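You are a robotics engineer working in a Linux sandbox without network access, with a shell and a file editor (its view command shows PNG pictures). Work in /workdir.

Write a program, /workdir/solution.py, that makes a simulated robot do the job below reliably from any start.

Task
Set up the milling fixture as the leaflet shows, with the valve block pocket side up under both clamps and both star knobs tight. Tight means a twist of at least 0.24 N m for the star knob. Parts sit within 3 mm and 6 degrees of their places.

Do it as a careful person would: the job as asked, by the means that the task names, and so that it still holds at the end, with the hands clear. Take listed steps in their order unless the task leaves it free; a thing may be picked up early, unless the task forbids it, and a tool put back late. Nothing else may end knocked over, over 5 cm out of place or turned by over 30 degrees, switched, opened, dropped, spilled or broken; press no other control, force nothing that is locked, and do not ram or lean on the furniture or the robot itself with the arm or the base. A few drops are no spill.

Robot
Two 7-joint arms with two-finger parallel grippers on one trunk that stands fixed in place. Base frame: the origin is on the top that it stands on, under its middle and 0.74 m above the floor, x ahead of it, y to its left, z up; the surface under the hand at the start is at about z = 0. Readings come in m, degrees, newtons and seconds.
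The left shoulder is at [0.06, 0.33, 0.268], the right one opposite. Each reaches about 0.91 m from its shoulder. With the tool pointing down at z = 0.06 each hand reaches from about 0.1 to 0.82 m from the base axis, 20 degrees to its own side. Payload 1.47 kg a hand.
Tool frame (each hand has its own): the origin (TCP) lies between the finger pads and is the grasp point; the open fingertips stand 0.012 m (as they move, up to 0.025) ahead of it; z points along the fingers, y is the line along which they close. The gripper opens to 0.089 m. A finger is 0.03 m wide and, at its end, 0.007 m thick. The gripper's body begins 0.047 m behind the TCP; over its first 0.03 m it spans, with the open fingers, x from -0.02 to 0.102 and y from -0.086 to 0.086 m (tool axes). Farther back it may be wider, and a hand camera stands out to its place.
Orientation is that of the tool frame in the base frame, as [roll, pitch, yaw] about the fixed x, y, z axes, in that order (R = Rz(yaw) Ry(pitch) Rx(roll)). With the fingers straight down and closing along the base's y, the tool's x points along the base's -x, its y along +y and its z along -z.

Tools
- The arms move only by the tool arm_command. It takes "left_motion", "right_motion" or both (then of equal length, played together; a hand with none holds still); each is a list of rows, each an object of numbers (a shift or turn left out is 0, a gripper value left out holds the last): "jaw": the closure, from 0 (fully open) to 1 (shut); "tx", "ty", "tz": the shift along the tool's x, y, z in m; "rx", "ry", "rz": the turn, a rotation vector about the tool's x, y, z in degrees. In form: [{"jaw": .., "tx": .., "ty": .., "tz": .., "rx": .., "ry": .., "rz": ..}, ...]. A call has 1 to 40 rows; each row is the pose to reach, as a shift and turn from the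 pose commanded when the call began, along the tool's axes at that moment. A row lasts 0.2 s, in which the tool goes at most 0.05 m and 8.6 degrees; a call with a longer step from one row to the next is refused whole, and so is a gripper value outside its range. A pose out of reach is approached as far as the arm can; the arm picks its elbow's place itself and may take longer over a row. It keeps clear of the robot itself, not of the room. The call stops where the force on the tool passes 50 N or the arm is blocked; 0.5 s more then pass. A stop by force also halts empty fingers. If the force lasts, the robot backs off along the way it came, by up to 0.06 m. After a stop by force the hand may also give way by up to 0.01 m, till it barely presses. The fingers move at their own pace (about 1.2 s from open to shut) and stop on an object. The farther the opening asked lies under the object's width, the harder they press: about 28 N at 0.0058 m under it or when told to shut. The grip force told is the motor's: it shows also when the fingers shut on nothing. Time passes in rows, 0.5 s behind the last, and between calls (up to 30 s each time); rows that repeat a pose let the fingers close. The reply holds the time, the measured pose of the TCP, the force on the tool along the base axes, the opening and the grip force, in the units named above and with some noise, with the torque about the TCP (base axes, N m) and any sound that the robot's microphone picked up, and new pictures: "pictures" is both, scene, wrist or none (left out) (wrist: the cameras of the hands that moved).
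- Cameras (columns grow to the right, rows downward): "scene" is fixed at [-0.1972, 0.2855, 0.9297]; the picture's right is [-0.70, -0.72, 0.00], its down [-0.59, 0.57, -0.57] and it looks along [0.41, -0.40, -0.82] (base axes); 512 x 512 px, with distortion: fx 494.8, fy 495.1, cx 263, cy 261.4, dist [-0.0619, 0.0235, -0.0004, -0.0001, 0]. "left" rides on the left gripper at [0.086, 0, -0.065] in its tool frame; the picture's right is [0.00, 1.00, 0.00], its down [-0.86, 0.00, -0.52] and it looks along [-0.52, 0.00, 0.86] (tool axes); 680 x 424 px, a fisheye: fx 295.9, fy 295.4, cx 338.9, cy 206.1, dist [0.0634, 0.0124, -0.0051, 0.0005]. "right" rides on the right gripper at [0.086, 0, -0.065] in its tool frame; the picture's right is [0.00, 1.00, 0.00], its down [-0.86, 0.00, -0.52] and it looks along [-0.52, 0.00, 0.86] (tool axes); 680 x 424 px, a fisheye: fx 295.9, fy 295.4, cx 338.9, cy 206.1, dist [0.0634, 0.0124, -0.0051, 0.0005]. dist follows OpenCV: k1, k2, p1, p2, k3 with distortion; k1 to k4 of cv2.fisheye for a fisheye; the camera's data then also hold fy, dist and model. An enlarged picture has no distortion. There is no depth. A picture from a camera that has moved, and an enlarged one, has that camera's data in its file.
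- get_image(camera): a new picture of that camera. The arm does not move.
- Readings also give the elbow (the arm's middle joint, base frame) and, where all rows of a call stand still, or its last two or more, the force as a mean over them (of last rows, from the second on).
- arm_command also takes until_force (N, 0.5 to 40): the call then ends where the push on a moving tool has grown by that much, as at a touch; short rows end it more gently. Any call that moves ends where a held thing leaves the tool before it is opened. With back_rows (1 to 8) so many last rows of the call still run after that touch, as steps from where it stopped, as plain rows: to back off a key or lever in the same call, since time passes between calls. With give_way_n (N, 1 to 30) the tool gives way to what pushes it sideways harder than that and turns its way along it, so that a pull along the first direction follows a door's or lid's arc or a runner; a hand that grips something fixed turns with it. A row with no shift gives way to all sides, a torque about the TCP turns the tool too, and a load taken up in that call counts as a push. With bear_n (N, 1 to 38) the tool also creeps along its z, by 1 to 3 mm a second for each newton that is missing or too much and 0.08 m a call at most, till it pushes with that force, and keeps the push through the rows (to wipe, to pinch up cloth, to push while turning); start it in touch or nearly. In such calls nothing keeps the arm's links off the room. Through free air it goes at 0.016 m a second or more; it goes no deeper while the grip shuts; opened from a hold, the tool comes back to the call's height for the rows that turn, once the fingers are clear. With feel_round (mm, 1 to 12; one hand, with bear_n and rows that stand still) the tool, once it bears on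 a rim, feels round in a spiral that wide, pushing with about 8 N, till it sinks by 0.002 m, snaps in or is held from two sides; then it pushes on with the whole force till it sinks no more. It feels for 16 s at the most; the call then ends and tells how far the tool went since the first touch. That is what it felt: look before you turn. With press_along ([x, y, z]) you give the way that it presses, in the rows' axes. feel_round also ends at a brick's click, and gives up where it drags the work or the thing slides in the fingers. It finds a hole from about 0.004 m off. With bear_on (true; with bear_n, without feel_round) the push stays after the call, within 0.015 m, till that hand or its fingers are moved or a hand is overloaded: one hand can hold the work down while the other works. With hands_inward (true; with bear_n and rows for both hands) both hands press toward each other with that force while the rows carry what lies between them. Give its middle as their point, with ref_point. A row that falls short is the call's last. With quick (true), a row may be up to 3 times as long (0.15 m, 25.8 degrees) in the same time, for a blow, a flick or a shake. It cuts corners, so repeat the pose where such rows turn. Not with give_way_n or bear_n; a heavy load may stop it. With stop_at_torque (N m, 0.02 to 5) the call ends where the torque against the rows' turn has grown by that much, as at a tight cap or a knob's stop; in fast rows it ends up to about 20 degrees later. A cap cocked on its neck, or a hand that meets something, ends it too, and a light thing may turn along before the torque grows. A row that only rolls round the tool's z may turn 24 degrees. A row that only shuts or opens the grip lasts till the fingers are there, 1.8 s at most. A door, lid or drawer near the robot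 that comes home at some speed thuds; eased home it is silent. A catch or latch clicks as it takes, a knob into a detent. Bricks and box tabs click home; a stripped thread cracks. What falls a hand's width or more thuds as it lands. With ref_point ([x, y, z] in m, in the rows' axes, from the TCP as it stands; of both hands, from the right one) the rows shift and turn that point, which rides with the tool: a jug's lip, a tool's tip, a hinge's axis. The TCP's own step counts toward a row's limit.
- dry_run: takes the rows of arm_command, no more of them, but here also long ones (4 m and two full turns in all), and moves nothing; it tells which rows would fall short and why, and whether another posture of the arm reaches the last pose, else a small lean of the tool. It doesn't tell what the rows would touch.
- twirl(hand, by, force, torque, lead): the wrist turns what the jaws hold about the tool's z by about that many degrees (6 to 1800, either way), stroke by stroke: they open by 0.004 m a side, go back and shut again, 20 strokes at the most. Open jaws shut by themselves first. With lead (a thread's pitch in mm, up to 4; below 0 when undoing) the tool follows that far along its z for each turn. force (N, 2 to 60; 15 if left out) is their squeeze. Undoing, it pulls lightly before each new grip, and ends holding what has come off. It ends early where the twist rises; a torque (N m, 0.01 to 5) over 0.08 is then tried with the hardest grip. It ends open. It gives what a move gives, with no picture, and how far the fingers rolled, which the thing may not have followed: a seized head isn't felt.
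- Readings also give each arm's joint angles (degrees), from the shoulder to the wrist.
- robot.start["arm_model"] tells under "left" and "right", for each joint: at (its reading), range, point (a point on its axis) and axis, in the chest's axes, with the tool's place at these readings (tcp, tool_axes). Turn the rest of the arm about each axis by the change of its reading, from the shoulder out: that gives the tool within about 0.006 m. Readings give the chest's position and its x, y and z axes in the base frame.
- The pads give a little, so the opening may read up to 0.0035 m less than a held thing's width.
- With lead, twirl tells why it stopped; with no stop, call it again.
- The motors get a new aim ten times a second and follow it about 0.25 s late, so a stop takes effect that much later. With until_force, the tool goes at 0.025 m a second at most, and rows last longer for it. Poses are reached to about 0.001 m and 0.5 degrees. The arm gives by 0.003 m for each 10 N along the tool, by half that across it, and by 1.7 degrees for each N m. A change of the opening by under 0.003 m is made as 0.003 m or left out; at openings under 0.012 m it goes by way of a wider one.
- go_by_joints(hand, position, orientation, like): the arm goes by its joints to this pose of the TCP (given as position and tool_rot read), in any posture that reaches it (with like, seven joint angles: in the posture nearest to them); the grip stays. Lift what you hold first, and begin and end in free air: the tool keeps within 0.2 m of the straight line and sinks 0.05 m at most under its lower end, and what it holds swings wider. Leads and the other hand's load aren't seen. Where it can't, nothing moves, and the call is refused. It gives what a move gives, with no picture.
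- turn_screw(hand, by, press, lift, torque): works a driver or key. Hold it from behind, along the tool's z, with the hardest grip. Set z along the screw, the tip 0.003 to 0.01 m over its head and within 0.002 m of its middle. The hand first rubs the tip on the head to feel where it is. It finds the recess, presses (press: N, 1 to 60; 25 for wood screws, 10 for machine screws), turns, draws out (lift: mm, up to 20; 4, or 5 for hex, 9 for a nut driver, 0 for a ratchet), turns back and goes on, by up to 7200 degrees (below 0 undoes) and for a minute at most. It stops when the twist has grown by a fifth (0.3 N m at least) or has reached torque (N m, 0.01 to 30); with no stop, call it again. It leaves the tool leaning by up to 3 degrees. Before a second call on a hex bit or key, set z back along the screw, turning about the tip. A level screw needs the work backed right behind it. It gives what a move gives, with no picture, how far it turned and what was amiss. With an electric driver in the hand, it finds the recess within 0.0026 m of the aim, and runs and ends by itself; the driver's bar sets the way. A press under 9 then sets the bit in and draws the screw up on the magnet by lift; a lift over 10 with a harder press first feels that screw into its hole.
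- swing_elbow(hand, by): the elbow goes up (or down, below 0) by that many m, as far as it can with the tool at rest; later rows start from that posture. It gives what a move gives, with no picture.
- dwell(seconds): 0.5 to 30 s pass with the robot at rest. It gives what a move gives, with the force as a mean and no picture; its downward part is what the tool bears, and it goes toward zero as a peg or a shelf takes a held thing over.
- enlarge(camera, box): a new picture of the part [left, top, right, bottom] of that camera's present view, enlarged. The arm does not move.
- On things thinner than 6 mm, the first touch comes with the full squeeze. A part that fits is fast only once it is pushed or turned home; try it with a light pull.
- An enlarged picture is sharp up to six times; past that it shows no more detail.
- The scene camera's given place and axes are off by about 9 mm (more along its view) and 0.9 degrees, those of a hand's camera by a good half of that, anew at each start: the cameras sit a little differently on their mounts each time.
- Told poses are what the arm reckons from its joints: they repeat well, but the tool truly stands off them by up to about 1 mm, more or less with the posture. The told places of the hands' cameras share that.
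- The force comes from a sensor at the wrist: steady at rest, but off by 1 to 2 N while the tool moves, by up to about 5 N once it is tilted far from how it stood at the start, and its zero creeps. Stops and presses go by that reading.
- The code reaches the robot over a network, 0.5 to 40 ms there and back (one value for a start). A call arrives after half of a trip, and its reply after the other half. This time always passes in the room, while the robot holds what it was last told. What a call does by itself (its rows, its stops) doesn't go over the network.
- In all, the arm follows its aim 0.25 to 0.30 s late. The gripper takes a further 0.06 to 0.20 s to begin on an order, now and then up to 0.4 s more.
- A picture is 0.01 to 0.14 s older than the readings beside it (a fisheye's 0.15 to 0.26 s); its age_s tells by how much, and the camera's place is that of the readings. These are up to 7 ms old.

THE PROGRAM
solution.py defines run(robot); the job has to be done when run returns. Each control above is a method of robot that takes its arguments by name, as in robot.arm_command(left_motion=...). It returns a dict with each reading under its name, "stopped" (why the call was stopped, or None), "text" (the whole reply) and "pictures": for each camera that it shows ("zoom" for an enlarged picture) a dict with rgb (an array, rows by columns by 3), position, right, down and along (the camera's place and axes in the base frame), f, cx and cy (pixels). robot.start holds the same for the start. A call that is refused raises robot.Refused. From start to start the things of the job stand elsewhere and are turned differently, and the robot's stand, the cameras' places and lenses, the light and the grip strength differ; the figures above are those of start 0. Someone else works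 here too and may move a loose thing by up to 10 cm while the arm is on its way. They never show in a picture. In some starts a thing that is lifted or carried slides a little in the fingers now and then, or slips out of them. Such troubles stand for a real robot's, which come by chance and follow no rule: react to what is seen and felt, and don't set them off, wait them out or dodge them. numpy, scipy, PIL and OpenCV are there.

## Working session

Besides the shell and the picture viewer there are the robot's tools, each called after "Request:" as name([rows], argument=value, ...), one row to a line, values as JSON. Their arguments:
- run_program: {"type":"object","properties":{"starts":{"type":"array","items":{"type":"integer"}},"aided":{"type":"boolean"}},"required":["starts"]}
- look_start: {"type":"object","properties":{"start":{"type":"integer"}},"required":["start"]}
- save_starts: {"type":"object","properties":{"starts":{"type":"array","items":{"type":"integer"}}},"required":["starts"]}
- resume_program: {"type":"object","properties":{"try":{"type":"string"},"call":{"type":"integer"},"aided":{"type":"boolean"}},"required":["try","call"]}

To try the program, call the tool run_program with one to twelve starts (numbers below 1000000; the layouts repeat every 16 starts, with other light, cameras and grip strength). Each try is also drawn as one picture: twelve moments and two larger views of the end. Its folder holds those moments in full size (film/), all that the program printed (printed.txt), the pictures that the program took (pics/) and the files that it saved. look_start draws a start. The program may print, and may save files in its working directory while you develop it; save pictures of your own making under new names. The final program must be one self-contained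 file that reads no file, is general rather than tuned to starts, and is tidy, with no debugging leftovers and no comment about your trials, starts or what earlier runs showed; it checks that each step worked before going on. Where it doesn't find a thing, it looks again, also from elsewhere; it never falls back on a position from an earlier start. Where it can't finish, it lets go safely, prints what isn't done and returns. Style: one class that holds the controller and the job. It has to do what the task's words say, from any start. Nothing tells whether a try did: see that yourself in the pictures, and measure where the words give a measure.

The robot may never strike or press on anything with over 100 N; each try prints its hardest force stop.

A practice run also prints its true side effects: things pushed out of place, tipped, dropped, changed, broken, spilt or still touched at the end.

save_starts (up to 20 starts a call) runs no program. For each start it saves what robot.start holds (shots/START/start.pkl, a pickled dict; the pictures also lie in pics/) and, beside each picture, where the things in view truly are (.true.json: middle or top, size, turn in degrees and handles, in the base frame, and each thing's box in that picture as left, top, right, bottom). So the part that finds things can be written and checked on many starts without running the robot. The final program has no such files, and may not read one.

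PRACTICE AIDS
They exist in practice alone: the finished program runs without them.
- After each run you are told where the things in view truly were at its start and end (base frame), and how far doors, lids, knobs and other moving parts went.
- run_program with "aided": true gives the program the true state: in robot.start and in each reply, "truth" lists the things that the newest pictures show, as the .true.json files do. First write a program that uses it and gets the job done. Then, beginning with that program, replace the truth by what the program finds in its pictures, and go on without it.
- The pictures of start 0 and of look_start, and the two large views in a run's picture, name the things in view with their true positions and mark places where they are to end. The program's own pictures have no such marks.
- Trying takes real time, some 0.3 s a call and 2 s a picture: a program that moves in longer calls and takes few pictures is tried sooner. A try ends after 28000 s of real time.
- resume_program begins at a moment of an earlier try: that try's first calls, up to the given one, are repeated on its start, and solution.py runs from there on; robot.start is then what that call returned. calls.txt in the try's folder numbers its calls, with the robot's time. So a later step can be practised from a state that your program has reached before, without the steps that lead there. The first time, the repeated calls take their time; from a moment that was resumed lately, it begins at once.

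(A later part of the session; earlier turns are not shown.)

```bash
cd /workdir; cat src/50_plan.py
```

```text
    # ------------------------------------------------------------------------------- grasp planning

    @staticmethod
    def alike(kind, frame):
        """The poses in which a part looks the same, turned about its axis; a round one that lies gets its y level."""
        axis = frame[:3, 2]
        if kind in PERIODS or abs(axis[2]) > 0.95:
            return [frame @ pose(yaw=yaw) for yaw in range(0, 360, PERIODS.get(kind, 10))]
        level = pose(frame[:3, 3], heading(axis), np.degrees(np.arccos(axis[2])))
        return [level, level @ pose(yaw=180)]

    def styles(self, part, grip, lean, source, target, floors, thorough):
        """Ways for the pads to sit on a part at one lean: in-hand poses with their costs.

        `floors` are the heights that the fingers have to stay above at the source and at the target.
        A thorough list has many ways, else there is only the cheapest for each height and side.
        """
        tip = fingertip(grip.width)
        centre = apply(inverse(grip.frame), part.shape.middle)
        turn = tool_pose((0, 0, 0), 0, lean)
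        side, depth = (values.ravel() * MM for values in np.meshgrid(np.arange(-40, 41, 2.0), np.arange(-20, 36, 0.7)))

        def on_pad(points):
            points = (points - grip.touch.mean(0)) @ turn[:3, :3]
            u, w = points[:, 0] + side[:, None], depth[:, None] - points[:, 2]
            return u, w, np.minimum(PAD_HALF_WIDTH - np.abs(u), np.minimum(w, PAD_LENGTH - w))

        outline = apply(inverse(grip.frame), part.shape.points[::3])
        blocked = (on_pad(outline[np.abs(outline[:, 1]) > grip.width / 2 + 0.6 * MM])[2] > -1.5 * MM).any(1)
        u, w, inside = on_pad(grip.touch)
        weights = ((inside / MM - 0.5) / 2.5).clip(0, 1)
        total = weights.sum(1) + 1e-9
        mean_u, mean_w = (weights * u).sum(1) / total, (weights * w).sum(1) / total
        length = np.sqrt(12 * (weights * ((u - mean_u[:, None]) ** 2 + (w - mean_w[:, None]) ** 2)).sum(1) / total)
        places = grip.touch.mean(0) - np.c_[side, 0 * side, tip - depth] @ turn[:3, :3].T
        arms = places + np.c_[mean_u, 0 * side, tip - mean_w] @ turn[:3, :3].T - centre
        costs = (grip.cost + 6 * MM / (length + 1e-6) + 3 / np.sqrt(total) + 0.4 * (mean_u / PAD_HALF_WIDTH) ** 2
                 + 0.1 * np.abs(side) / PAD_HALF_WIDTH)
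        lows = []
        corners = box_points(np.array([(-PAD_HALF_WIDTH, PAD_HALF_WIDTH), np.array([-1, 1]) * (grip.width / 2 + 0.01),
                                       (tip - PAD_LENGTH, tip)]) / MM)
        for frame, floor in zip((source, target), floors):
            frame = frame @ grip.frame
            lows.append(apply(frame, places[:, None] + corners @ turn[:3, :3].T)[..., 2].min(1) - floor)
            costs += 0.2 * (norm((arms @ frame[:3, :3].T)[:, :2]) / 0.012) ** 2 + 0.8 * (lows[-1] < FINGER_HEIGHTS[1])
        costs[(total < 1.8) | blocked | (np.minimum(*lows) < FINGER_HEIGHTS[0])] = np.inf
        chosen = set(5 * np.flatnonzero(costs[::5] < 6)) if thorough else set()
        lanes = [side == 0] + [(way * side > low * MM) & (way * side < high * MM) for way in (1, -1)
                               for low, high in ((5, 13), (13, 41)) + ((7, 9), (9, 11), (11, 13)) * thorough]
        for lane in lanes:
            for first in FINGER_HEIGHTS:
                for second in FINGER_HEIGHTS:
                    allowed = np.where(lane & (lows[0] >= first) & (lows[1] >= second), costs, np.inf)
                    chosen |= {allowed.argmin()} if allowed.min() < 6 else set()
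        return [Record(in_hand=inverse(grip.frame @ shifted(turn, places[k])), cost=costs[k], side=side[k],
                       contact=np.array([mean_u[k], 0, tip - mean_w[k]])) for k in chosen]

    def support(self, place):
        """The height of the bench, the plate or the holder under a place."""
        return max([0.0] + [top * MM for thing, top in ((self.plate, PLATE_TOP), (self.holder, HOLDER_TOP))
                            if distance(thing.shape.solids[:1], apply(inverse(thing.pose), np.r_[place[:2], 0.01])) < 0])

    def floor(self, part, frame):
        """The height that fingers have to stay above to reach a part at a pose."""
        return max(apply(frame, part.shape.hull)[:, 2].min(), self.support(apply(frame, part.shape.middle)))

    def awkwardness(self, hand, tools):
        """What it costs an arm to take tool poses: its posture, and room for its wrist."""
        angles, costs = self.postures(hand, np.r_[tools, [shifted(backed(tool, 0.03), UP * 0.02) for tool in tools]])
        costs = costs.reshape(2, -1).max(0)
        joints = self.chain(hand, angles[:len(tools)])[1]
        links = np.concatenate([np.linspace(joints[:, a], joints[:, b], 5, axis=1) for a, b in ((3, 4), (4, 6))], 1)
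        costs[self.room(hand, links, [self.guards[1 + HANDS.index(hand)]]) < 0.055] = np.inf
        return costs

    def mistrust(self, hand, tools):
        """What it costs to try tool poses that are like those at which the hand has failed."""
        costs = np.zeros(len(tools))
        for side, tool in self.failures:
            if side == hand:
                turned = np.degrees(np.arccos(((np.einsum("nij,ij->n", tools[:, :3, :3], tool[:3, :3]) - 1) / 2).clip(-1, 1)))
                costs += 3 * np.exp(-(turned / 35) ** 2) * (norm(tools[:, :3, 3] - tool[:3, 3]) < 0.03)
        return costs

    def best_pose(self, hand, part, tools, costs, width, lift, limit):
        """The cheapest of some tool poses at which the hand has room, also lifted and drawn back; or None."""
        costs = costs + self.mistrust(hand, tools)
        order = [k for k in np.argsort(costs) if costs[k] < limit]
        width += 6 * MM + 5 * MM * (part.kind == "knob")
        best = None
        for batch in (order[:5], order[5:]):
            if not batch or (best and best.cost < costs[batch[0]] + 0.1):
                continue
            near = tools[batch]
            fingers, body = (placed(near, cloud) for cloud in self.hand_points(width))
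            fine = self.room(hand, fingers + UP * 0.5 * MM, [part]) > 0
            if not fine.any():
                continue
            batch, near, fingers, body = np.array(batch)[fine], near[fine], fingers[fine], body[fine]
            back = -near[:, None, :3, 2]
            beside = self.room(hand, np.concatenate([fingers + UP * 4 * MM, fingers + UP * lift, fingers + 0.04 * back], 1), [part], table=False)
            around = self.room(hand, np.concatenate([body, body + UP * lift, body + 0.06 * back], 1), [part])
            around = np.minimum(around, self.room_at_tips(near, part) + MM)
            totals = costs[batch] + 1.2 * np.exp(-beside / (2 * MM)) + 1.5 * np.exp(-around / (10 * MM))
            totals[around < 4 * MM] += 6
            totals[(beside < 0) | (around < 1.5 * MM)] = np.inf
            k = totals.argmin()
            if totals[k] < limit and (best is None or totals[k] < best.cost):
                best = Record(tool=near[k], cost=totals[k], index=batch[k],
                              opening=min(FULL_GAP, width + np.clip(2 * beside[k] - 3 * MM, 0, 6 * MM)))
        return best

    def plan(self, part, goal, limit, thorough=False):
        """The best way to take a part from where it rests to a goal, or None."""
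        flips = [np.eye(4)] + [twist([0, 0, 2 * part.shape.middle[2], np.pi, 0, 0])] * (part.kind in REVERSIBLE)
        sources = np.array([frame for flip in flips for frame in self.alike(part.kind, part.pose @ flip)])
        floors = self.floor(part, part.pose), self.floor(part, goal.frames[0])
        lift = PULL_OUT if part.stowed else 0.012
        options = []
        for grip in GRIPS[part.kind][:1 if goal.upright else None]:
            for lean in (0,) if goal.upright else np.arange(-180, 180, 2.5 if thorough else 5):
                ends = []
                for frames, extra, way in ((sources, np.zeros(len(sources)), lift), (goal.frames, goal.costs, goal.lift)):
                    tools = frames @ grip.frame @ tool_pose(grip.touch.mean(0), 0, lean)
                    leans = np.degrees(np.arctan2(tools[:, 2, 0], -tools[:, 2, 2]))
                    rolls = np.abs(tools[:, 2, 1])
                    kept = (rolls < min(0.72, rolls.min() + 0.2)) & (leans > -41) & (leans < 71)
                    ends.append(Record(frames=frames[kept], tools=tools[kept], leans=leans[kept], lift=way, costs={},
                                       extra=(extra + 4 * rolls ** 2)[kept]))
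                if not all(len(end.frames) for end in ends):
                    continue
                least = [np.abs(end.leans).argmin() for end in ends]
                slant = [end.leans[k] for end, k in zip(ends, least)]
                if abs(slant[0] - slant[1]) < 20 and lean % 10 and not thorough:
                    continue
                base = sum(0.45 * (value / 35) ** 2 + 0.005 * abs(value) for value in slant)
                for style in self.styles(part, grip, lean, *(end.frames[k] for end, k in zip(ends, least)), floors, thorough):
                    if not (goal.upright and style.side):
                        options.append((base + style.cost, grip, style, ends))
        best = None
        for cost, grip, style, ends in sorted(options, key=lambda option: option[0]):
            if cost > limit:
                break
            if distance(part.shape.solids, apply(inverse(style.in_hand), self.hand_points(grip.width)[1])).min() < 2 * MM:
                continue
            for hand in HANDS:
                total, found = cost + 0.25 * (hand in self.parked), []
                for end in ends:
                    if hand not in end.costs:
                        end.costs[hand] = self.awkwardness(hand, end.tools) + end.extra
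                if total + sum(end.costs[hand].min() for end in ends) > limit:
                    continue
                for end in ends:
                    choice = self.best_pose(hand, part, end.frames @ inverse(style.in_hand), end.costs[hand], grip.width,
                                            end.lift, limit - total)
                    if choice is None:
                        break
                    found.append(choice)
                    total += choice.cost
                else:
                    limit = total - 0.05
                    best = Record(hand=hand, cost=total, in_hand=style.in_hand, contact=style.contact, width=grip.width,
                                  tool=found[0].tool, opening=found[0].opening, lift=lift, goal=goal)
                    best.place = found[1]  #dbg
        return best

    def plan_place(self, goal):
        """The best tool pose for setting the held part on one of a goal's poses, with that pose; or None."""
        held = self.held
        tools = goal.frames @ inverse(held.in_hand)
        kept = np.flatnonzero(tools[:, 2, 2] < -0.15)
        if len(kept) == 0:
            return None
        costs = self.awkwardness(held.hand, tools[kept]) + goal.costs[kept] + 1.5 * (1 + tools[kept, 2, 2])
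        choice = self.best_pose(held.hand, held.part, tools[kept], costs, held.gap, goal.lift, 12.0)
        if choice:
            choice.target = goal.frames[kept[choice.index]]
        return choice

    def seat_goal(self, seat):
        """The poses in which a part fills a seat."""
        frame, knob = self.plate.pose @ seat.pose, seat.kind == "knob"
        frames = [frame @ pose(yaw=yaw) for yaw in range(0, 360, 10)] if knob else self.alike(seat.kind, frame)
        return Record(frames=np.array(frames), costs=np.zeros(len(frames)), lift=seat.depth + HOVER, upright=knob, seat=seat)

    def bench_goal(self, part, seat, rest, shunned=(0, 0, 0)):
        """Poses with a rest's tilt and spin on free spots of the bench, handy for a seat and away from a shunned place.

        An upright part that has to be put down once more is turned, so that other grasps become possible.
        """
        tilt, spin = rest
        spots = np.array([(x, self.plate.pose[1, 3] + y, 0.0) for x in np.arange(0.2, 0.53, 0.02) for y in np.arange(-0.5, 0.51, 0.02)])
        footprint = np.concatenate([ring(part.shape.reach * share, 0.012)[::3] for share in (0.2, 0.6, 1)])
        free = self.room("left", spots[:, None] + footprint, [part], table=False)
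        place = (self.plate.pose @ seat.pose)[:3, 3]
        costs = 2 * np.exp(-free / 0.015) + 1.5 * norm(spots - middle(part)) + 0.7 * norm(spots - place)
        costs += 9 * ((free < 0.012) | (norm(spots - shunned) < 0.16))
        reach = []
        for hand in HANDS:
            tools = [tool_pose(spot + UP * 0.03, heading(spot - self.bases[hand]), -10) for spot in [place, *spots]]
            ease = self.postures(hand, tools)[1].clip(0, 5)
            reach.append(ease[0] + ease[1:] + 6 * np.abs(norm(spots - self.bases[hand]) - 0.43).clip(0.08))
        costs += np.min(reach, 0)
        chosen = []
        for k in np.argsort(costs):
            if len(chosen) < 8 and all(norm(spots[k] - spots[other]) > 0.09 for other in chosen):
                chosen.append(k)
        targets = [(resting(part.kind, spots[k], yaw, tilt, spin + half), 0.6 * (costs[k] - costs[chosen[0]]))
                   for k in chosen for yaw in range(0, 360, 20) for half in ((0, 180) if tilt % 180 else (0,))]
        frames, costs = map(np.array, zip(*targets))
        if tilt >= 90:
            costs += self.righting_costs(part, frames)
        elif tilt == 0 and seat.relays and part.pose[2, 2] > 0.99:
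            costs += 2 * (frames[:, :3, 0] @ part.pose[:3, 1] < 0.6)
        return Record(frames=frames, costs=costs, lift=0.025, upright=False, seat=None, topples=tilt % 90 > 0)

    def righting_costs(self, part, frames):
        """How hard it would be to turn a part on toward upright from each of some poses."""
        places = frames[:, :3, :3] @ part.shape.middle + frames[:, :3, 3]
        costs = []
        for turn, lean in ((0, -38), (180, 52)):
            tools = np.array([backed(tool_pose(place + UP * 0.01, heading(frame[:3, 2] - 0.01 * frame[:3, 0]) + turn, lean), 0.02)
                              for place, frame in zip(places, frames)])
            for hand in HANDS:
                room = self.clearance(hand, tools, 0.03, [part], table=False)[1]
                costs.append(self.awkwardness(hand, tools) + 2 * np.exp(-room.clip(-0.02) / 0.01))
        return np.min(costs, 0).clip(0, 6)

    @staticmethod
    def rests_ahead(part):
        """The tilts and spins at which to put a part down next: nearer to upright first, and last about as it is.

        From a tilt that is no multiple of 90 degrees, it topples the rest of the way.
        """
        tilt = np.degrees(np.arccos(part.pose[2, 2].clip(-1, 1)))
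        if part.kind in REVERSIBLE:
            tilt = min(tilt, 180 - tilt)
        if tilt < 30:
            return [(0, 0)]
        if tilt > 135:
            return [(122 if part.kind == "button" else 90, 0), (180, 0)]
        if part.kind in ("clamp", "block") and abs(part.pose[2, 1]) > abs(part.pose[2, 0]):
            return [(0, 0), (50, 90) if part.kind == "clamp" else (90, 0), (90, 90)]
        return [(0, 0), (45 if part.kind == "washer" else 90, 0)]

    def plan_nudge(self, part):
        """A stroke of the shut fingers that pushes a part to where it has more room; or None."""
        centre, skin = middle(part), apply(part.pose, part.shape.skin)
        floor, top, lengths = self.floor(part, part.pose), skin[:, 2].max(), np.arange(1, 16) * 0.01
        axis, fingers = heading(part.pose[:3, 2] + 0.01 * part.pose[:3, 0]), self.hand_points(0.0)[0]
        courses, strokes = [], []
        for turn in range(0, 360, 5):
            way = pose(yaw=axis + turn)[:3, 0]
            rooms = self.room("left", skin + UP * 2 * MM + lengths[:, None, None] * way, [part], table=False)
            gains = np.minimum(rooms, 0.035) - 0.1 * lengths - (np.minimum.accumulate(rooms) < -2.5 * MM)
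            if gains.max() > 0.01:
                courses.append((way, lengths[gains.argmax()], -60 * gains.max() + 0.6 * abs(np.sin(np.radians(2 * turn)))))
        if not courses:
            return None
        for k, (lean, side, share) in enumerate(np.random.default_rng(0).uniform((-40, -7, 0.12), (40, 7, 0.78), (4000, 3))):
            (way, length, cost), yaw = courses[k // 4 % len(courses)], 90 * (k % 4)
            tool = tool_pose(centre + side * MM * np.cross(UP, way), heading(way) + yaw, lean * (abs(lean) > 15))
            points = apply(tool, fingers)
            rise = floor + share * min(top - floor, 0.025) - points[:, 2].min()
            ahead = (points[points[:, 2] + rise < top] @ way).max() - (skin @ way).min()
            cost += 1.5 * share + abs(lean) / 40 + abs(side) / 5 + 0.4 * (yaw % 180 == 0)
            strokes.append((shifted(tool, UP * rise - way * (ahead + 4 * MM)), way * (length + 4 * MM), cost))
        tools, ways, costs = map(np.array, zip(*strokes))
        costs = np.array([self.awkwardness(hand, tools) + self.mistrust(hand, tools) + costs for hand in HANDS])
        for side, k in zip(*np.unravel_index(np.argsort(costs, axis=None)[:np.isfinite(costs).sum()], costs.shape)):
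            path = [shifted(tools[k], UP * 0.04)] + [shifted(tools[k], ways[k] * share) for share in np.linspace(0, 1, 6)]
            beside, around = self.clearance(HANDS[side], path, 0.0, [part])
            if beside.min() > 1 * MM and min(around.min(), self.room_at_tips(np.array(path), part).min()) > 4 * MM:
                return Record(hand=HANDS[side], tool=tools[k], way=ways[k], goal=None)
        return None

    def plan_next(self, part, seat):
        """The next move of a part: into its seat if a good grasp allows, else to the bench."""
        best = self.plan(part, self.seat_goal(seat), 12.0)
        if best and best.cost < 6 or part.stowed and part.kind == "knob":
            return best
        total, rests = best.cost if best else np.inf, self.rests_ahead(part)
        for rest in rests:
            goal = self.bench_goal(part, seat, rest)
            ahead = 2.5 + rest[0] / 13 + rest[1] / 30 + 3 * seat.relays * (rest == rests[-1])
            relay = self.plan(part, goal, min(12.0, total - ahead))
            if relay:
                best, total = relay, relay.cost + ahead
        return best or self.plan(part, goal, 17.0, thorough=True)
```

```bash
cd /workdir; cat src/60_handle.py
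```

```text
    # ------------------------------------------------------------------------------------- handling

    def check_hold(self, hand):
        """Raises Slipped, with the place, if the fingers have lost the part that they held."""
        held = self.held
        if held and held.hand == hand:
            if self.state["stopped"]:
                self.state = self.robot.dwell(seconds=0.5)
            if self.gap(hand) < held.gap - 4 * MM:
                self.held = None
                self.forget(held.part)
                place = apply(self.tool(hand) @ held.in_hand, held.part.shape.middle)
                self.set_gap(hand, self.gap(hand) + 6 * MM)
                self.rise(hand, 0.04)
                raise Slipped(place)

    def feel_to(self, hand, tool, force, stride):
        """Goes to a pose unless something pushes back first; tells how far from the pose the tool ended."""
        stopped = self.follow(hand, [tool], stride, until_force=force)  #dbg
        log('    feel_to', (self.tool(hand)[:3, 3] - tool[:3, 3]) * 1000, stopped and stopped[:60], self.state[hand + "_wrist_force"])  #dbg
        return norm(self.tool(hand)[:3, 3] - tool[:3, 3])  #dbg
        self.follow(hand, [tool], stride, until_force=force)
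        return norm(self.tool(hand)[:3, 3] - tool[:3, 3])

    def rise(self, hand, height):
        return self.move(hand, shifted(self.tool(hand), UP * height), 0.008)

    def stand_off(self, hand, tool, part, opening):
        """The pose, back along the fingers from a grasp, at which they are clear of the part and its neighbours."""
        tools = [backed(tool, way) for way in np.arange(0.025, 0.09, 0.005)]
        ahead = apply(inverse(tool) @ part.pose, part.shape.hull)[:, 2].min()
        clear = (self.clearance(hand, tools, opening)[0] > 0.012) & (np.arange(0.025, 0.09, 0.005) + ahead > fingertip(opening) + 0.012)
        return tools[clear.argmax() if clear.any() else 6]

    def close_up(self, hand, part, frame, margin, more=()):
        """An enlarged picture of a part at a pose, with a margin round it."""
        points = apply(frame, part.shape.hull)[:, None] + margin * np.r_[np.eye(3), -np.eye(3)]
        return self.photograph(hand, np.concatenate([points.reshape(-1, 3), *more]))

    def lift_off(self, height):
        """Lifts the gripped part with a limited pull; false, with the part given up, if it is stuck.

        A knob on its stud that withstands a light pull has caught the thread, and stays gripped where it is.
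        """
        held, tool = self.held, self.tool(self.held.hand)
        on_stud = held.part.kind == "knob" and held.part.stowed
        held.part.stowed = held.part.leaning = False
        if self.feel_to(held.hand, shifted(tool, UP * height), 8 if on_stud else 25, (1.5 if on_stud else 4) * MM) > 5 * MM:
            self.move(held.hand, tool, 4 * MM)
            held.threaded = on_stud
            self.held = held if on_stud else None
        return self.held is not None

    def pick(self, part, plan):
        """Takes a part as planned, after a last look from just before it; true if it is held."""
        hand = plan.hand
        self.set_gap(hand, plan.opening)
        above = self.stand_off(hand, plan.tool, part, plan.opening)
        if not self.travel(hand, above):
            self.failures.append((hand, plan.tool))
            return False
        view = self.close_up(hand, part, part.pose, 0.01)
        others = [self.plate, self.holder] + self.parts
        frame = self.pinpoint([view], part, part.pose, others, 7 * MM)
        match = self.match(view, part, frame, others)
        log('  hover', frame, (apply(frame, part.shape.middle) - middle(part)) * 1000, match)  #dbg
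        snap('hover', self, view, part, frame)  #dbg
        again = any(norm(tool[:3, 3] - plan.tool[:3, 3]) < 0.04 for _, tool in self.failures)
        if match.score < (0.42 if again or norm(apply(frame, part.shape.middle) - middle(part)) < 2 * MM else 0.6):
            self.phantoms += [(part.kind, middle(part))] * again
            self.failures.append((hand, plan.tool))
            self.forget(part)
            return False
        tool, above = (frame @ inverse(part.pose) @ one for one in (plan.tool, above))
        part.pose = frame
        self.move(hand, backed(above, -6 * MM), exact=True)
        if self.feel_to(hand, tool, 5, 5 * MM) < 2.5 * MM:
            self.move(hand, tool, exact=True)
            self.set_gap(hand, 0)
            log('  grip', self.gap(hand), plan.width, self.state[hand + "_grip_force"], self.state[hand + "_wrist_force"])  #dbg
            if abs(self.gap(hand) - plan.width) < 2.5 * MM:
                miss = (inverse(self.tool(hand)) @ tool)[:3, 3] * (1, 0, 1)
                self.held = Record(hand=hand, part=part, gap=self.gap(hand), in_hand=shifted(plan.in_hand, miss),
                                   contact=plan.contact, threaded=False)
                if self.lift_off(plan.lift):
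                    return True
            self.set_gap(hand, plan.opening)
            self.phantoms += [(part.kind, middle(part))] * again
            self.forget(part)
        self.move(hand, above, 0.01)
        self.failures.append((hand, plan.tool))
        return False

    def nudge(self, part, plan):
        """Pushes a part along the bench as planned; it then has to be found anew."""
        hand = plan.hand
        self.set_gap(hand, 0)
        if self.travel(hand, shifted(plan.tool, UP * 0.04)):
            self.move(hand, shifted(plan.tool, UP * 0.035), exact=True)
            if self.feel_to(hand, plan.tool, 5, 3 * MM) < 2.5 * MM:
                self.feel_to(hand, shifted(plan.tool, plan.way), 8, 3 * MM)
                self.move(hand, shifted(self.tool(hand), -unit(plan.way) * 4 * MM), 3 * MM)
                part.pose = shifted(part.pose, self.tool(hand)[:3, 3] - plan.tool[:3, 3])
            self.rise(hand, 0.04)
            self.forget(part)
        self.failures.append((hand, plan.tool))

    def measure_hold(self, views):
        """Finds how the held part truly sits between the pads; false if it takes another picture to tell.

        Of two pictures with different backgrounds, poses far from the expected one are tried too.
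        """
        held, pivot, others = self.held, pose(self.held.contact), [self.plate] + self.parts

        def moved(in_hand, values):
            return pivot @ twist(values) @ inverse(pivot) @ in_hand

        def surprise(in_hand):
            change = untwist(inverse(pivot) @ in_hand @ inverse(held.in_hand) @ pivot)
            return 0.012 * norm(change[:3]) / MM + 0.004 * np.degrees(norm(change[3:]))

        def fitted(rough, shift, turn):
            spread = np.r_[np.array([shift, 0.6, shift]) * MM, np.radians([0.4, turn, 0.4])]
            in_hand = moved(rough, self.settle(views, held.part, lambda values: [view.tool @ moved(rough, values) for view in views],
                                               spread, others))
            scores = [self.match(view, held.part, view.tool @ in_hand, others).score for view in views]
            return np.mean(scores) - surprise(in_hand), in_hand

        fits = [fitted(held.in_hand, 0.9, 1.5)]
        for view in views if len(views) > 1 else ():
            for way, span, turns in ((self.camera(view)[:3, 1], 3 * MM, range(-4, 5, 2)), (UP, 0.012, range(-60, 61, 4))):
                frames = [view.tool @ moved(held.in_hand, (0, 0, 0, 0, turn, 0)) for turn in np.radians(turns)]
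                found = self.sweep(view, held.part, frames, (way, view.tool[:3, 1] * 2 * MM / span), span, others, span / 15)
                found = [(score, inverse(view.tool) @ frame) for score, frame in found]
                found.sort(key=lambda entry: surprise(entry[1]) - entry[0])
                fits += [fitted(rough, 1.5, 3) for _, rough in found[:3]]
        score, in_hand = max(fits, key=lambda fit: fit[0])
        log('  in hand' + ' again' * (len(views) > 1), untwist(inverse(pivot) @ in_hand @ inverse(held.in_hand) @ pivot) * np.r_[[1000] * 3, [57.3] * 3], score, fits[0][0])  #dbg
        snap('hold', self, views[-1], held.part, views[-1].tool @ in_hand)  #dbg
        if score < (0.62 if len(views) == 1 else 0.33):
            return False
        held.in_hand = in_hand
        return True

    def present(self, goal):
        """Brings the held part over the best pose of a goal and measures it there; gives the choice, or None."""
        held = self.held
        for _ in range(5):
            choice = self.plan_place(goal)
            log('  place', choice)  #dbg
            if choice is None:
                break
            if not self.travel(held.hand, shifted(choice.tool, UP * goal.lift)):
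                self.failures.append((held.hand, choice.tool))
                continue
            mouth = choice.target @ pose(held.part.shape.middle)
            mouth = np.r_[mouth[:2, 3], apply(choice.target, held.part.shape.hull)[:, 2].min() + goal.lift - HOVER]
            choice.view = self.close_up(held.hand, held.part, self.tool(held.hand) @ held.in_hand, 0.008, [mouth + ring(0.014, 0)])
            before = held.in_hand
            if not self.measure_hold([choice.view]):
                self.rise(held.hand, 0.025)
                self.measure_hold([choice.view, self.close_up(held.hand, held.part, self.tool(held.hand) @ before, 0.012)])
            change = untwist(held.in_hand @ inverse(before))
            if norm(change[:3]) < 4 * MM and norm(change[3:]) < np.radians(5):
                return choice
        return None

    def release(self, opening, frame):
        """Lets go of the held part, which then rests at the given pose, and draws the hand clear of it."""
        held, self.held = self.held, None
        held.part.pose = frame
        self.set_gap(held.hand, opening)
        self.move(held.hand, self.stand_off(held.hand, self.tool(held.hand), held.part, opening), 0.008)

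    def put_down(self, goal):
        """Sets the held part on the bench, or topples it there; false if no pose of the goal can be reached."""
        hand, part = self.held.hand, self.held.part
        for last in (False, False, True):
            choice = self.present(goal)
            if choice is None:
                return False
            tool = choice.target @ inverse(self.held.in_hand)
            self.move(hand, shifted(tool, UP * (goal.lift - 3 * MM)), 0.008, exact=True)
            self.feel_to(hand, shifted(tool, -UP * 4 * MM), 3, 1.5 * MM)
            if last or self.tool(hand)[2, 3] - tool[2, 3] < 4 * MM:
                break
            self.rise(hand, goal.lift)
            goal.costs = goal.costs + 9 * (norm(goal.frames[:, :3, 3] - choice.target[:3, 3]) < 0.06)
        self.release(choice.opening, choice.target)
        if goal.topples:
            self.forget(part)
        return True

    def in_seat(self, view, part, target, depth):
        """A part's pose in line with its seat as a view shows it, and how well that matches."""
        others = [self.plate] + self.parts
        frames = [shifted(target, UP * rise) @ pose(yaw=yaw) for rise in np.arange(-1 * MM, depth + 3 * MM, 0.7 * MM)
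                  for yaw in (range(0, 60, 4) if part.kind == "knob" else (0,))]
        frames.sort(key=lambda frame: -self.match(view, part, frame, others).score)
        frames = [self.refine([view], part, frame, (0.6, 0.6, 1.5, 0.5, 0.5, 3), others) for frame in frames[:len(frames) // 40 + 3]]
        match, frame = max(((self.match(view, part, frame, others), frame) for frame in frames), key=lambda fit: fit[0].score)
        log('  seating', (apply(frame, part.shape.middle) - apply(target, part.shape.middle)) * 1000, match)  #dbg
        snap('seat', self, view, part, frame)  #dbg
        return Record(frame=frame, rise=frame[2, 3] - target[2, 3], score=match.score * min(1, match.share / 0.3))

    def seating(self, hand, part, target, depth):
        """How a part sits in its seat, from a new picture taken where the hand is."""
        view = self.close_up(hand, part, target, 0.008, [apply(target, part.shape.hull) + UP * depth])
        return self.in_seat(view, part, target, depth)

    def perched(self, views, seat):
        """A part that hangs askew on the stud of a seat, as two views show it; or None."""
        part, others = self.thing(seat.kind, None), [self.plate] + self.parts
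        tip = pose(np.r_[STUDS[int(seat.pose[0, 3] < 0)], STUD_TOP] * MM)
        hanging = inverse(tip) @ shifted(seat.pose, UP * (seat.depth - 3 * MM))
        frames = [self.plate.pose @ shifted(tip, -UP * sunk) @ pose(yaw=side, tilt=tilt) @ pose(yaw=yaw - side) @ hanging
                  for tilt in range(0, 50, 12) for side in range(0, 360 if tilt else 1, 30)
                  for sunk in np.arange(0, seat.depth if tilt < 20 else MM, 6 * MM)
                  for yaw in range(0, PERIODS.get(seat.kind, 1), 10)]
        for view, count in zip(views, (60, 10)):
            found = self.sweep(view, part, frames, self.camera(view)[:3, :2].T, 4 * MM, others, 0.9 * MM)
            frames = [frame for _, frame in found[:count]]
        for frame in frames:
            frame = self.refine(views, part, frame, (2, 2, 2, 6, 6, 6), others)
            merit = min(self.match(view, part, frame, others).score for view in views)
            if merit > part.merit:
                part.pose, part.merit = frame, merit
        part.stowed, part.leaning = seat.kind != "knob", True
        log('  perched', part.pose, part.merit)  #dbg
        return part if part.merit > 0.55 and not self.phantom(part) else None

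    def two_views(self, part, slant, rise=0.0):
        """Close pictures of a part, and of the space up to a rise above it, from two sides as far as they are reached."""
        points = np.concatenate([apply(part.pose, part.shape.hull) + shift for shift in (-0.008, 0.008, UP * rise)])
        views = []
        for _ in range(2):
            yaws = [yaw_and_lean(view.tool)[0] for view in views]
            views += filter(None, [self.look_from(self.unlike(self.viewpoints(middle(part), 0.2, slant), yaws), points)])
        return views

    def check_seat(self, seat):
        """Looks whether a stray part has got into a seat, wholly or part of the way; gives it or None."""
        part = self.thing(seat.kind, self.plate.pose @ seat.pose)
        views = self.two_views(part, 35, seat.depth)
        found = [self.in_seat(view, part, self.plates[view.hand] @ seat.pose, seat.depth) for view in views]
        rises = [fit.rise for fit in found]
        if found and np.mean([fit.score for fit in found]) > 0.6 and np.ptp(rises) < 2.5 * MM:
            part.pose, part.stowed = found[-1].frame, True
            part.seated = np.mean(rises) < SEAT_TOLERANCE and part.kind != "knob"
        else:
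            part = self.perched(views, seat) if len(views) == 2 and seat.kind in ON_STUDS else None
        self.parts += filter(None, [part])
        return part

    def twirl(self, hand, way):
        """Turns the knob between the jaws some turns in (1) or out (-1); true if the twist rose to the full torque."""
        self.state = self.robot.twirl(hand=hand, by=1800 * way, force=20, torque=KNOB_TORQUE * (1 if way > 0 else 2),
                                      lead=KNOB_PITCH * way)
        log('    twirl', self.state["clock"], self.tool(hand), self.gap(hand), self.state["text"].split("chest axes")[-1][50:].replace("\n", "|"))  #dbg
        return "rose to the torque" in (self.state["stopped"] or "")

    def screw_down(self, hand, part, target, seat):
        """Runs a knob that sits on its stud down till it is tight; false if it came off, or jammed and was undone."""
        held, self.held = self.held, None
        part.pose = target
        for _ in range(8):
            tight = self.twirl(hand, 1)
            fit = self.seating(hand, part, target, seat.depth)
            if fit.score < 0.5:
                break
            part.pose = fit.frame
            if tight and fit.rise < 1.5 * MM:
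                return True
            yaw = heading(fit.frame[:3, 0])
            yaw += 60 * round(wrap(yaw_and_lean(self.tool(hand))[0] - yaw) / 60)
            self.move(hand, tool_pose(fit.frame[:3, 3] + UP * held.in_hand[2, 3], yaw), 4 * MM, exact=True)
            if tight:
                self.twirl(hand, -1)
                if abs(self.gap(hand) - held.gap) < 3 * MM:
                    self.held = held
                    return False
        self.forget(part)
        return False

    def press_in(self, hand, part, target, seat):
        """Lets go of a part once it is seen or felt to be home; true if it then still sits there."""
        short = (self.tool(hand) @ self.held.in_hand @ pose(part.shape.middle))[2, 3] - apply(target, part.shape.middle)[2]
        fit = self.seating(hand, part, target, seat.depth)
        if (fit.rise if fit.score > 0.6 else max(short, -short - 4 * MM)) > SEAT_TOLERANCE:
            return False
        self.release(self.held.opening, target)
        fit = self.seating(hand, part, target, seat.depth)
        if fit.score > 0.5 and fit.rise < SEAT_TOLERANCE:
            return True
        self.forget(part)
        return False

    def lower(self, goal):
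        """Brings the held part down into its seat, feeling for it if need be; gives the seat's pose, or None."""
        hand, choice = self.held.hand, self.present(goal)
        if choice is None:
            return None
        plate = self.refine([choice.view], self.plate, self.plates[hand], (1.2, 1.2, 0, 0, 0, 0), self.parts)
        log('  plate', (plate[:3, 3] - self.plates[hand][:3, 3]) * 1000, self.match(choice.view, self.plate, plate, self.parts))  #dbg
        target = plate @ inverse(self.plate.pose) @ choice.target
        tool = target @ inverse(self.held.in_hand)
        self.held.opening = choice.opening
        self.move(hand, shifted(tool, UP * (goal.seat.depth + 4 * MM)), 0.01, exact=True)
        self.feel_to(hand, shifted(tool, -UP * 5 * MM), 10, 1.5 * MM)
        if self.tool(hand)[2, 3] - tool[2, 3] > 1.5 * MM:
            self.command(hand, [{}] * 3, bear_n=12, feel_round=4, press_along=(-self.tool(hand)[2, :3]).tolist())
            log('    feel', (self.tool(hand)[:3, 3] - tool[:3, 3]) * 1000, self.state["text"].split("chest axes")[-1][50:].replace("\n", "|"))  #dbg
            self.check_hold(hand)
        return target

    def insert(self, goal):
        """Sets the held part into its seat and lets go; true if it is then seen to sit there."""
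        held, seat = self.held, goal.seat
        for _ in range(3):
            target = self.plates[held.hand] @ seat.pose if held.threaded else self.lower(goal)
            if target is None:
                break
            held.part.seated = (self.screw_down if seat.kind == "knob" else self.press_in)(held.hand, held.part, target, seat)
            tool, held.threaded = target @ inverse(held.in_hand), False
            way_up = max(0.01, tool[2, 3] + goal.lift - self.tool(held.hand)[2, 3])
            if self.held and not self.lift_off(way_up):
                self.set_gap(held.hand, held.opening)
                self.forget(held.part)
            if self.held is None:
                self.rise(held.hand, way_up)
                break
            self.failures.append((held.hand, tool))
        return held.part.seated
```

```bash
cd /workdir; cat src/70_job.py src/99_run.py; cat dev/mock.py dev/m1.py dev/m2.py; cat build.sh
```

```text
    # -------------------------------------------------------------------------------------- the job

    def plan_way_clear(self, part, seat):
        """A loose neighbour that keeps the hand from a part, with a plan to move it away; or None."""
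        near = [other for other in self.loose() if other is not part and norm(middle(other) - middle(part)) < 0.14]
        parts, self.parts = self.parts, [other for other in self.parts if not any(other is one for one in near)]
        helps = near and self.plan(part, self.bench_goal(part, seat, self.rests_ahead(part)[-1]), 12.0)
        self.parts = parts
        if helps:
            cloud = apply(helps.tool, np.concatenate(self.hand_points(helps.opening)))
            for other in sorted(near, key=lambda other: distance(other.shape.solids, apply(inverse(other.pose), cloud)).min()):
                plan = self.plan(other, self.bench_goal(other, seat, self.rests_ahead(other)[-1], middle(part)), 12.0)
                log('  BLOCKER', other.kind, other.pose, plan and plan.tool)  #dbg
                if plan:
                    return other, plan
        return None

    def look_closer(self, part, slant):
        """Places a part anew from two close pictures; if they don't show it, it is searched for."""
        views, others = self.two_views(part, slant), [self.plate, self.holder] + self.parts
        if views:
            part.pose = self.pinpoint(views, part, part.pose, others)
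            log('  CLOSER', part.kind, part.pose, [self.match(view, part, part.pose, others).score for view in views])  #dbg
            if max(self.match(view, part, part.pose, others).score for view in views) < 0.45:
                self.phantoms.append((part.kind, middle(part)))
                self.forget(part)
                self.find_missing(middle(part), (0.09, 0.09))

    def next_move(self, seat):
        """The nearest loose part that suits a seat and can be grasped, with its plan; else a move that frees one.

        If there is neither, the parts are looked at more closely and planned for again.
        """
        place = (self.plate.pose @ seat.pose)[:3, 3]
        for slant in (10, 25, None):
            wanted = sorted(self.loose(seat.kind), key=lambda part: norm(middle(part) - place))
            if not wanted:
                raise Unfinished(f"no {seat.kind} was found")
            for part in wanted:
                plan = self.plan_next(part, seat)
                log(self.state["clock"], seat.kind, part.pose, plan and (plan.hand, 'direct' if plan.goal.seat else 'RELAY', plan.cost, plan.tool, plan.opening, plan.in_hand))  #dbg
                if plan:
                    return part, plan
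            for part in wanted:
                move = self.plan_way_clear(part, seat) or (part, self.plan_nudge(part))
                log('  NUDGE?', move[1])  #dbg
                if move[1]:
                    return move
            for part in wanted if slant else ():
                self.look_closer(part, slant)
        raise Unfinished(f"the {seat.kind} cannot be grasped where it lies")

    def set_aside(self, seat):
        """Puts the held part on the bench, in any way that it rests; if need be, it falls the last millimetres."""
        part = self.held.part
        for drop in (0, 0.006, 0.015):
            for rest in ((0, 0), (90, 0), (180, 0), (90, 90), (45, 0)):
                goal = self.bench_goal(part, seat, rest)
                goal.frames[:, 2, 3] += drop
                goal.topples = drop > 0 or rest != (0, 0)
                if self.put_down(goal):
                    return
        raise Unfinished(f"the {part.kind} could not be put down")

    def plan_ahead(self, seats):
        """A part that the fixture would hem in before its turn, with a plan to move it away and its seat; or None."""
        parts, built = self.parts, [self.thing(seat.kind, self.plate.pose @ seat.pose) for seat in seats]
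        for part in self.loose():
            if overlap(part, self.plate) > -0.1:
                last = max(k for k, seat in enumerate(seats) if seat.kind == part.kind)
                goal = self.bench_goal(part, seats[last], self.rests_ahead(part)[-1])
                self.parts = [part] + built[:last]
                later = self.plan(part, goal, 12.0)
                self.parts = parts
                if later is None or later.cost > 7:
                    limit = later.cost - 2 if later else 12.0
                    plan = self.plan(part, goal, limit) or self.plan(part, goal, limit, thorough=True)
                    log('  AHEAD', part.kind, part.pose, later and later.cost, plan and (plan.cost, plan.hand, plan.tool))  #dbg
                    if plan:
                        return part, plan, seats[last]
        return None

    def carry_out(self, part, plan, seat):
        """Makes a planned move, and looks for what gets lost in it; true if the seat is then filled."""
        try:
            if plan.goal is None:
                self.nudge(part, plan)
            elif self.pick(part, plan):
                if plan.goal.seat is None:
                    seat.relays += 1
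                    self.put_down(plan.goal)
                elif self.insert(plan.goal):
                    return True
                if self.held:
                    self.set_aside(seat)
            focus = middle(part)
        except Slipped as slip:
            focus = slip.args[0]
            log('  SLIPPED', self.state["clock"], focus)  #dbg
        for reach in (0.02, np.inf):
            if seat.kind in self.missing() and norm((focus - (self.plate.pose @ seat.pose)[:3, 3])[:2]) < reach:
                part = self.check_seat(seat)
                if part and part.seated:
                    return True
            self.find_missing(focus, (0.09, 0.09))
        return False

    def fill(self, seat):
        """Brings a part of the right kind into a seat."""
        if not any(self.carry_out(*self.next_move(seat), seat) for _ in range(14)):
            raise Unfinished(f"the {seat.kind} would not go into its seat")

    def find_missing(self, focus, spread):
        """Searches till no part is missing; if that fails, the places taken for phantoms count again."""
        if self.missing():
            self.search(focus, np.array(spread))
        if self.missing():
            self.phantoms = []

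    def withdraw(self):
        """Sets down what a hand still holds, and takes both hands clear of the work."""
        if self.held:
            hand = self.held.hand
            try:
                self.feel_to(hand, shifted(self.tool(hand), -UP * self.tool(hand)[2, 3]), 3, 5 * MM)
                self.release(min(FULL_GAP, self.held.gap + 0.012), self.tool(hand) @ self.held.in_hand)
            except Slipped:
                print("A part has slipped from the hand.")
        for hand in HANDS:
            self.park(hand)

    def run(self):
        seats = [Record(kind=kind, pose=pose(np.array(place) * MM, yaw), depth=depth * MM, relays=0)
                 for kind, place, yaw, depth in SEATS]
        try:
            self.survey()
            for _ in range(2):
                self.find_missing(self.plate.pose[:3, 3], (0.2, 0.3))
                self.hunting = True
            for part in self.parts: log('found', part.kind, part.pose, part.merit)  #dbg
            for _ in range(5):
                move = self.plan_ahead(seats)
                if move is None:
                    break
                self.carry_out(*move)
            while seats:
                self.fill(seats[0])
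                seats.pop(0)
            print("The fixture is set up and both knobs are tight.")
        except (Unfinished, self.robot.Refused) as reason:
            print(f"Not done: {reason}. Still to be fitted: {', '.join(seat.kind for seat in seats)}.")
        self.withdraw()


def run(robot):
    FixtureJob(robot).run()
from post import *
import io,contextlib
START=pickle.load(open('/workdir/shots/0/start.pkl','rb'))
def layout(J,seed):
    rng=np.random.default_rng(seed)
    px,py=rng.choice([0.23,0.28,0.28,0.28]),rng.choice(np.arange(-0.25,0.31,0.05))
    J.plate=J.thing('plate',pose((px,py,0),90)); J.plates={h:J.plate.pose for h in HANDS}; J.wall=px+WALL_BEHIND_PLATE
    J.leaflet=J.thing('leaflet',pose((px+rng.uniform(0.17,0.23),py+rng.uniform(-0.1,0.1),0.009),rng.uniform(-8,8),-60))
    fixed=J.body+[J.plate,J.leaflet]
    while True:
        J.holder=J.thing('holder',pose((px+rng.uniform(-0.11,0.11),py-rng.uniform(0.245,0.31),0),-90+rng.uniform(-10,10)))
        if max(overlap(J.holder,o) for o in fixed)<-0.002: break
    parts=[J.thing('washer',J.holder.pose@pose(np.r_[at,PEG_TOP]*MM)) for at in HOLDER_PEGS]+[J.thing('thin pin',J.holder.pose@pose(np.array([-26,0,HOLDER_FLOOR])*MM))]
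    for p in parts: p.stowed=True
    for kind in ['block','clamp','clamp','knob','knob','button','button','button','thick pin','post','post','ball']:
        big=kind in ('block','clamp','knob')
        while True:
            at=np.array([rng.uniform(0.055,0.56 if big and rng.random()<0.3 else 0.47),py+(rng.uniform(-0.05,0.45) if big else rng.uniform(-0.45,0.07)),0])
            u=rng.random()
            tilt=0 if big or u>0.16 else 180 if kind=='button' and u<0.06 else 90
            p=J.thing(kind,resting(kind,at,rng.uniform(0,360),tilt))
            if abs(at[1])>0.69 or min(norm(at-b) for b in J.bases.values())<0.105: continue
            if max(overlap(p,o) for o in [J.plate,J.holder])<-0.002 and max(overlap(p,o) for o in J.body+[J.leaflet])<-0.015 and max(overlap(p,o) for o in parts)<-0.02 and norm(at)>0.09: break
        parts.append(p)
    J.parts=parts
class Fake:
    class Refused(Exception): pass
    def __init__(s): s.start={**START}; s.state={k:v for k,v in START.items() if k!='pictures'}; s.state['stopped']=None; s.state['text']=''
    def put(s,hand,tool,angles=None):
        J=s.J; s.state=dict(s.state)
        s.state[hand+'_position']=tool[:3,3]; s.state[hand+'_tool_rot']=Rotation.from_matrix(tool[:3,:3]).as_euler('xyz',degrees=True)
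        a,c=J.postures(hand,[tool]); s.state[hand+'_joint angles']=list(a[0] if angles is None else angles)
    def arm_command(s,left_motion=None,right_motion=None,**o):
        hand,rows=('left',left_motion) if left_motion else ('right',right_motion); r=rows[-1]; J=s.J
        if 'tx' in r: s.put(hand,J.tool(hand)@twist(np.r_[r['tx'],r['ty'],r['tz'],np.radians([r['rx'],r['ry'],r['rz']])]))
        if 'jaw' in r: s.state=dict(s.state); s.state[hand+'_finger_gap']=max((1-r['jaw'])*FULL_GAP,s.width)
        return s.state
    def go_by_joints(s,hand,position,orientation,like):
        t=pose(position); t[:3,:3]=Rotation.from_euler('xyz',orientation,degrees=True).as_matrix(); s.put(hand,t,like); return s.state
    def dwell(s,**k): return s.state
def sim(seed,verbose=False):
    R=Fake(); J=FixtureJob(R); R.J=J; R.width=0; layout(J,seed); world=list(J.parts); J.calibrated=set(HANDS)
    ev=[]; first=[(p.kind,p.pose.copy()) for p in world]
    J.survey=lambda: [J.park(h) for h in HANDS]
    J.close_up=lambda *a,**k: None
    J.pinpoint=lambda v,t,f,*a: f
    J.match=lambda *a: Record(score=0.9,share=1)
    J.measure_hold=lambda v: True
    J.refine=lambda v,t,f,*a,**k: f
    J.look_closer=lambda *a: ev.append('closer')
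    J.check_seat=lambda s: None
    def search(*a):
        for p in world:
            if not any(p is o for o in J.parts):
                tilt=np.degrees(np.arccos(p.pose[2,2].clip(-1,1)))
                if 5<tilt<85 or 95<tilt<175: p.pose=resting(p.kind,middle(p)*(1,1,0),heading(p.pose[:3,2]),0 if tilt<90 else 90)
                J.parts.append(p)
    J.search=search
    feel=J.feel_to
    def feel_to(hand,tool,force,stride):
        if force in (3,10): tool=shifted(tool,UP*(4 if force==3 else 5)*MM)
        R.put(hand,tool); J.state=R.state; return 0.0
    J.feel_to=feel_to
    pick=J.pick
    def pick2(part,plan):
        R.width=plan.width; at=middle(part); ok=pick(part,plan); R.width=0
        if verbose: print('  ',part.kind,(at*1000).round(),plan.hand,'direct' if plan.goal.seat else 'RELAY',round(plan.cost,1),F(plan.tool),ok)
        if not ok: ev.append('nopick '+part.kind)
        elif not plan.goal.seat: ev.append('relay '+part.kind)
        if ok and plan.cost>9: ev.append(f'cost{plan.cost:.0f}')
        return ok
    J.pick=pick2
    nudge=J.nudge
    def nudge2(part,plan): ev.append('NUDGE '+part.kind); nudge(part,plan)
    J.nudge=nudge2
    aside=J.set_aside
    def aside2(seat): ev.append('ASIDE'); aside(seat)
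    J.set_aside=aside2
    def done(hand,part,target,seat): J.release(J.held.opening,target); return True
    J.press_in=J.screw_down=done
    import job; job.snap=lambda *a: None
    t=time.process_time(); out=io.StringIO()
    if verbose: J.run()
    else:
        with contextlib.redirect_stdout(out): J.run()
    text=out.getvalue().strip().split('. Still')[0]
    print(seed,'OK ' if 'set up' in text else 'FAIL '+text,ev,f'{time.process_time()-t:.0f}s',flush=True)
    return J,first
if __name__=='__main__':
    for seed in map(int,sys.argv[1:]):
        try: sim(seed)
        except Exception: print(seed,'CRASH',traceback.format_exc(),flush=True)
from mock import *
import job
seed=int(sys.argv[1])
def lg(*a):
    s=' '.join(map(F,a))
    if any(w in s for w in ('NO ROUTE','FREE','NOT ','NUDGE','BLOCKER','AHEAD','None')) and 'feel' not in s: print('      ',s[:230])
job.log=lg
J,first=sim(seed,True)
print(F(J.plate.pose),F(J.holder.pose),F(J.leaflet.pose))
for k,f in first: print(k,F(f))
from mock import *
R=Fake(); J=FixtureJob(R); R.J=J; R.width=0; layout(J,35)
R.put('left',tool_pose(np.array([282.1,59.6,229.6])*MM,-35,0)); R.state['left_finger_gap']=0.068; J.state=R.state
def who(hand,tool):
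    pts=J.swept(hand,[tool])[0]
    return min((round(1000*distance(t.shape.solids,apply(inverse(t.pose),pts)).min(),1),t.kind) for t in J.things()+[J.parked_arms['right']])
for goal in (tool_pose(np.array([55.8,180.4,76.7])*MM,-143.4,-20),tool_pose(np.array([70.1,191.1,91])*MM,-143.4,-25)):
    print(who('left',goal),J.postures('left',[goal]))
    for r in (0.015,0.03,0.05,0.08,0.12):
        for name,t in (('up',shifted(goal,UP*r)),('back',backed(goal,r)),('fwd',shifted(goal,(r,0,r)))):
            a,c=J.postures('left',[t]); print('  ',r,name,who('left',t),a[0].round(),c.round(1))
#!/bin/bash
# build.sh final -> clean solution.py ; build.sh devfile -> with logging
cd /workdir
cat src/[0-8]*.py dev/dbg.py > dev/job.py
if [ "$1" = final ]; then cat src/[0-9]*.py | grep -v '#dbg' > solution.py; else cat dev/job.py "${@:-dev/main.py}" > solution.py; fi
python3 -m py_compile solution.py
```

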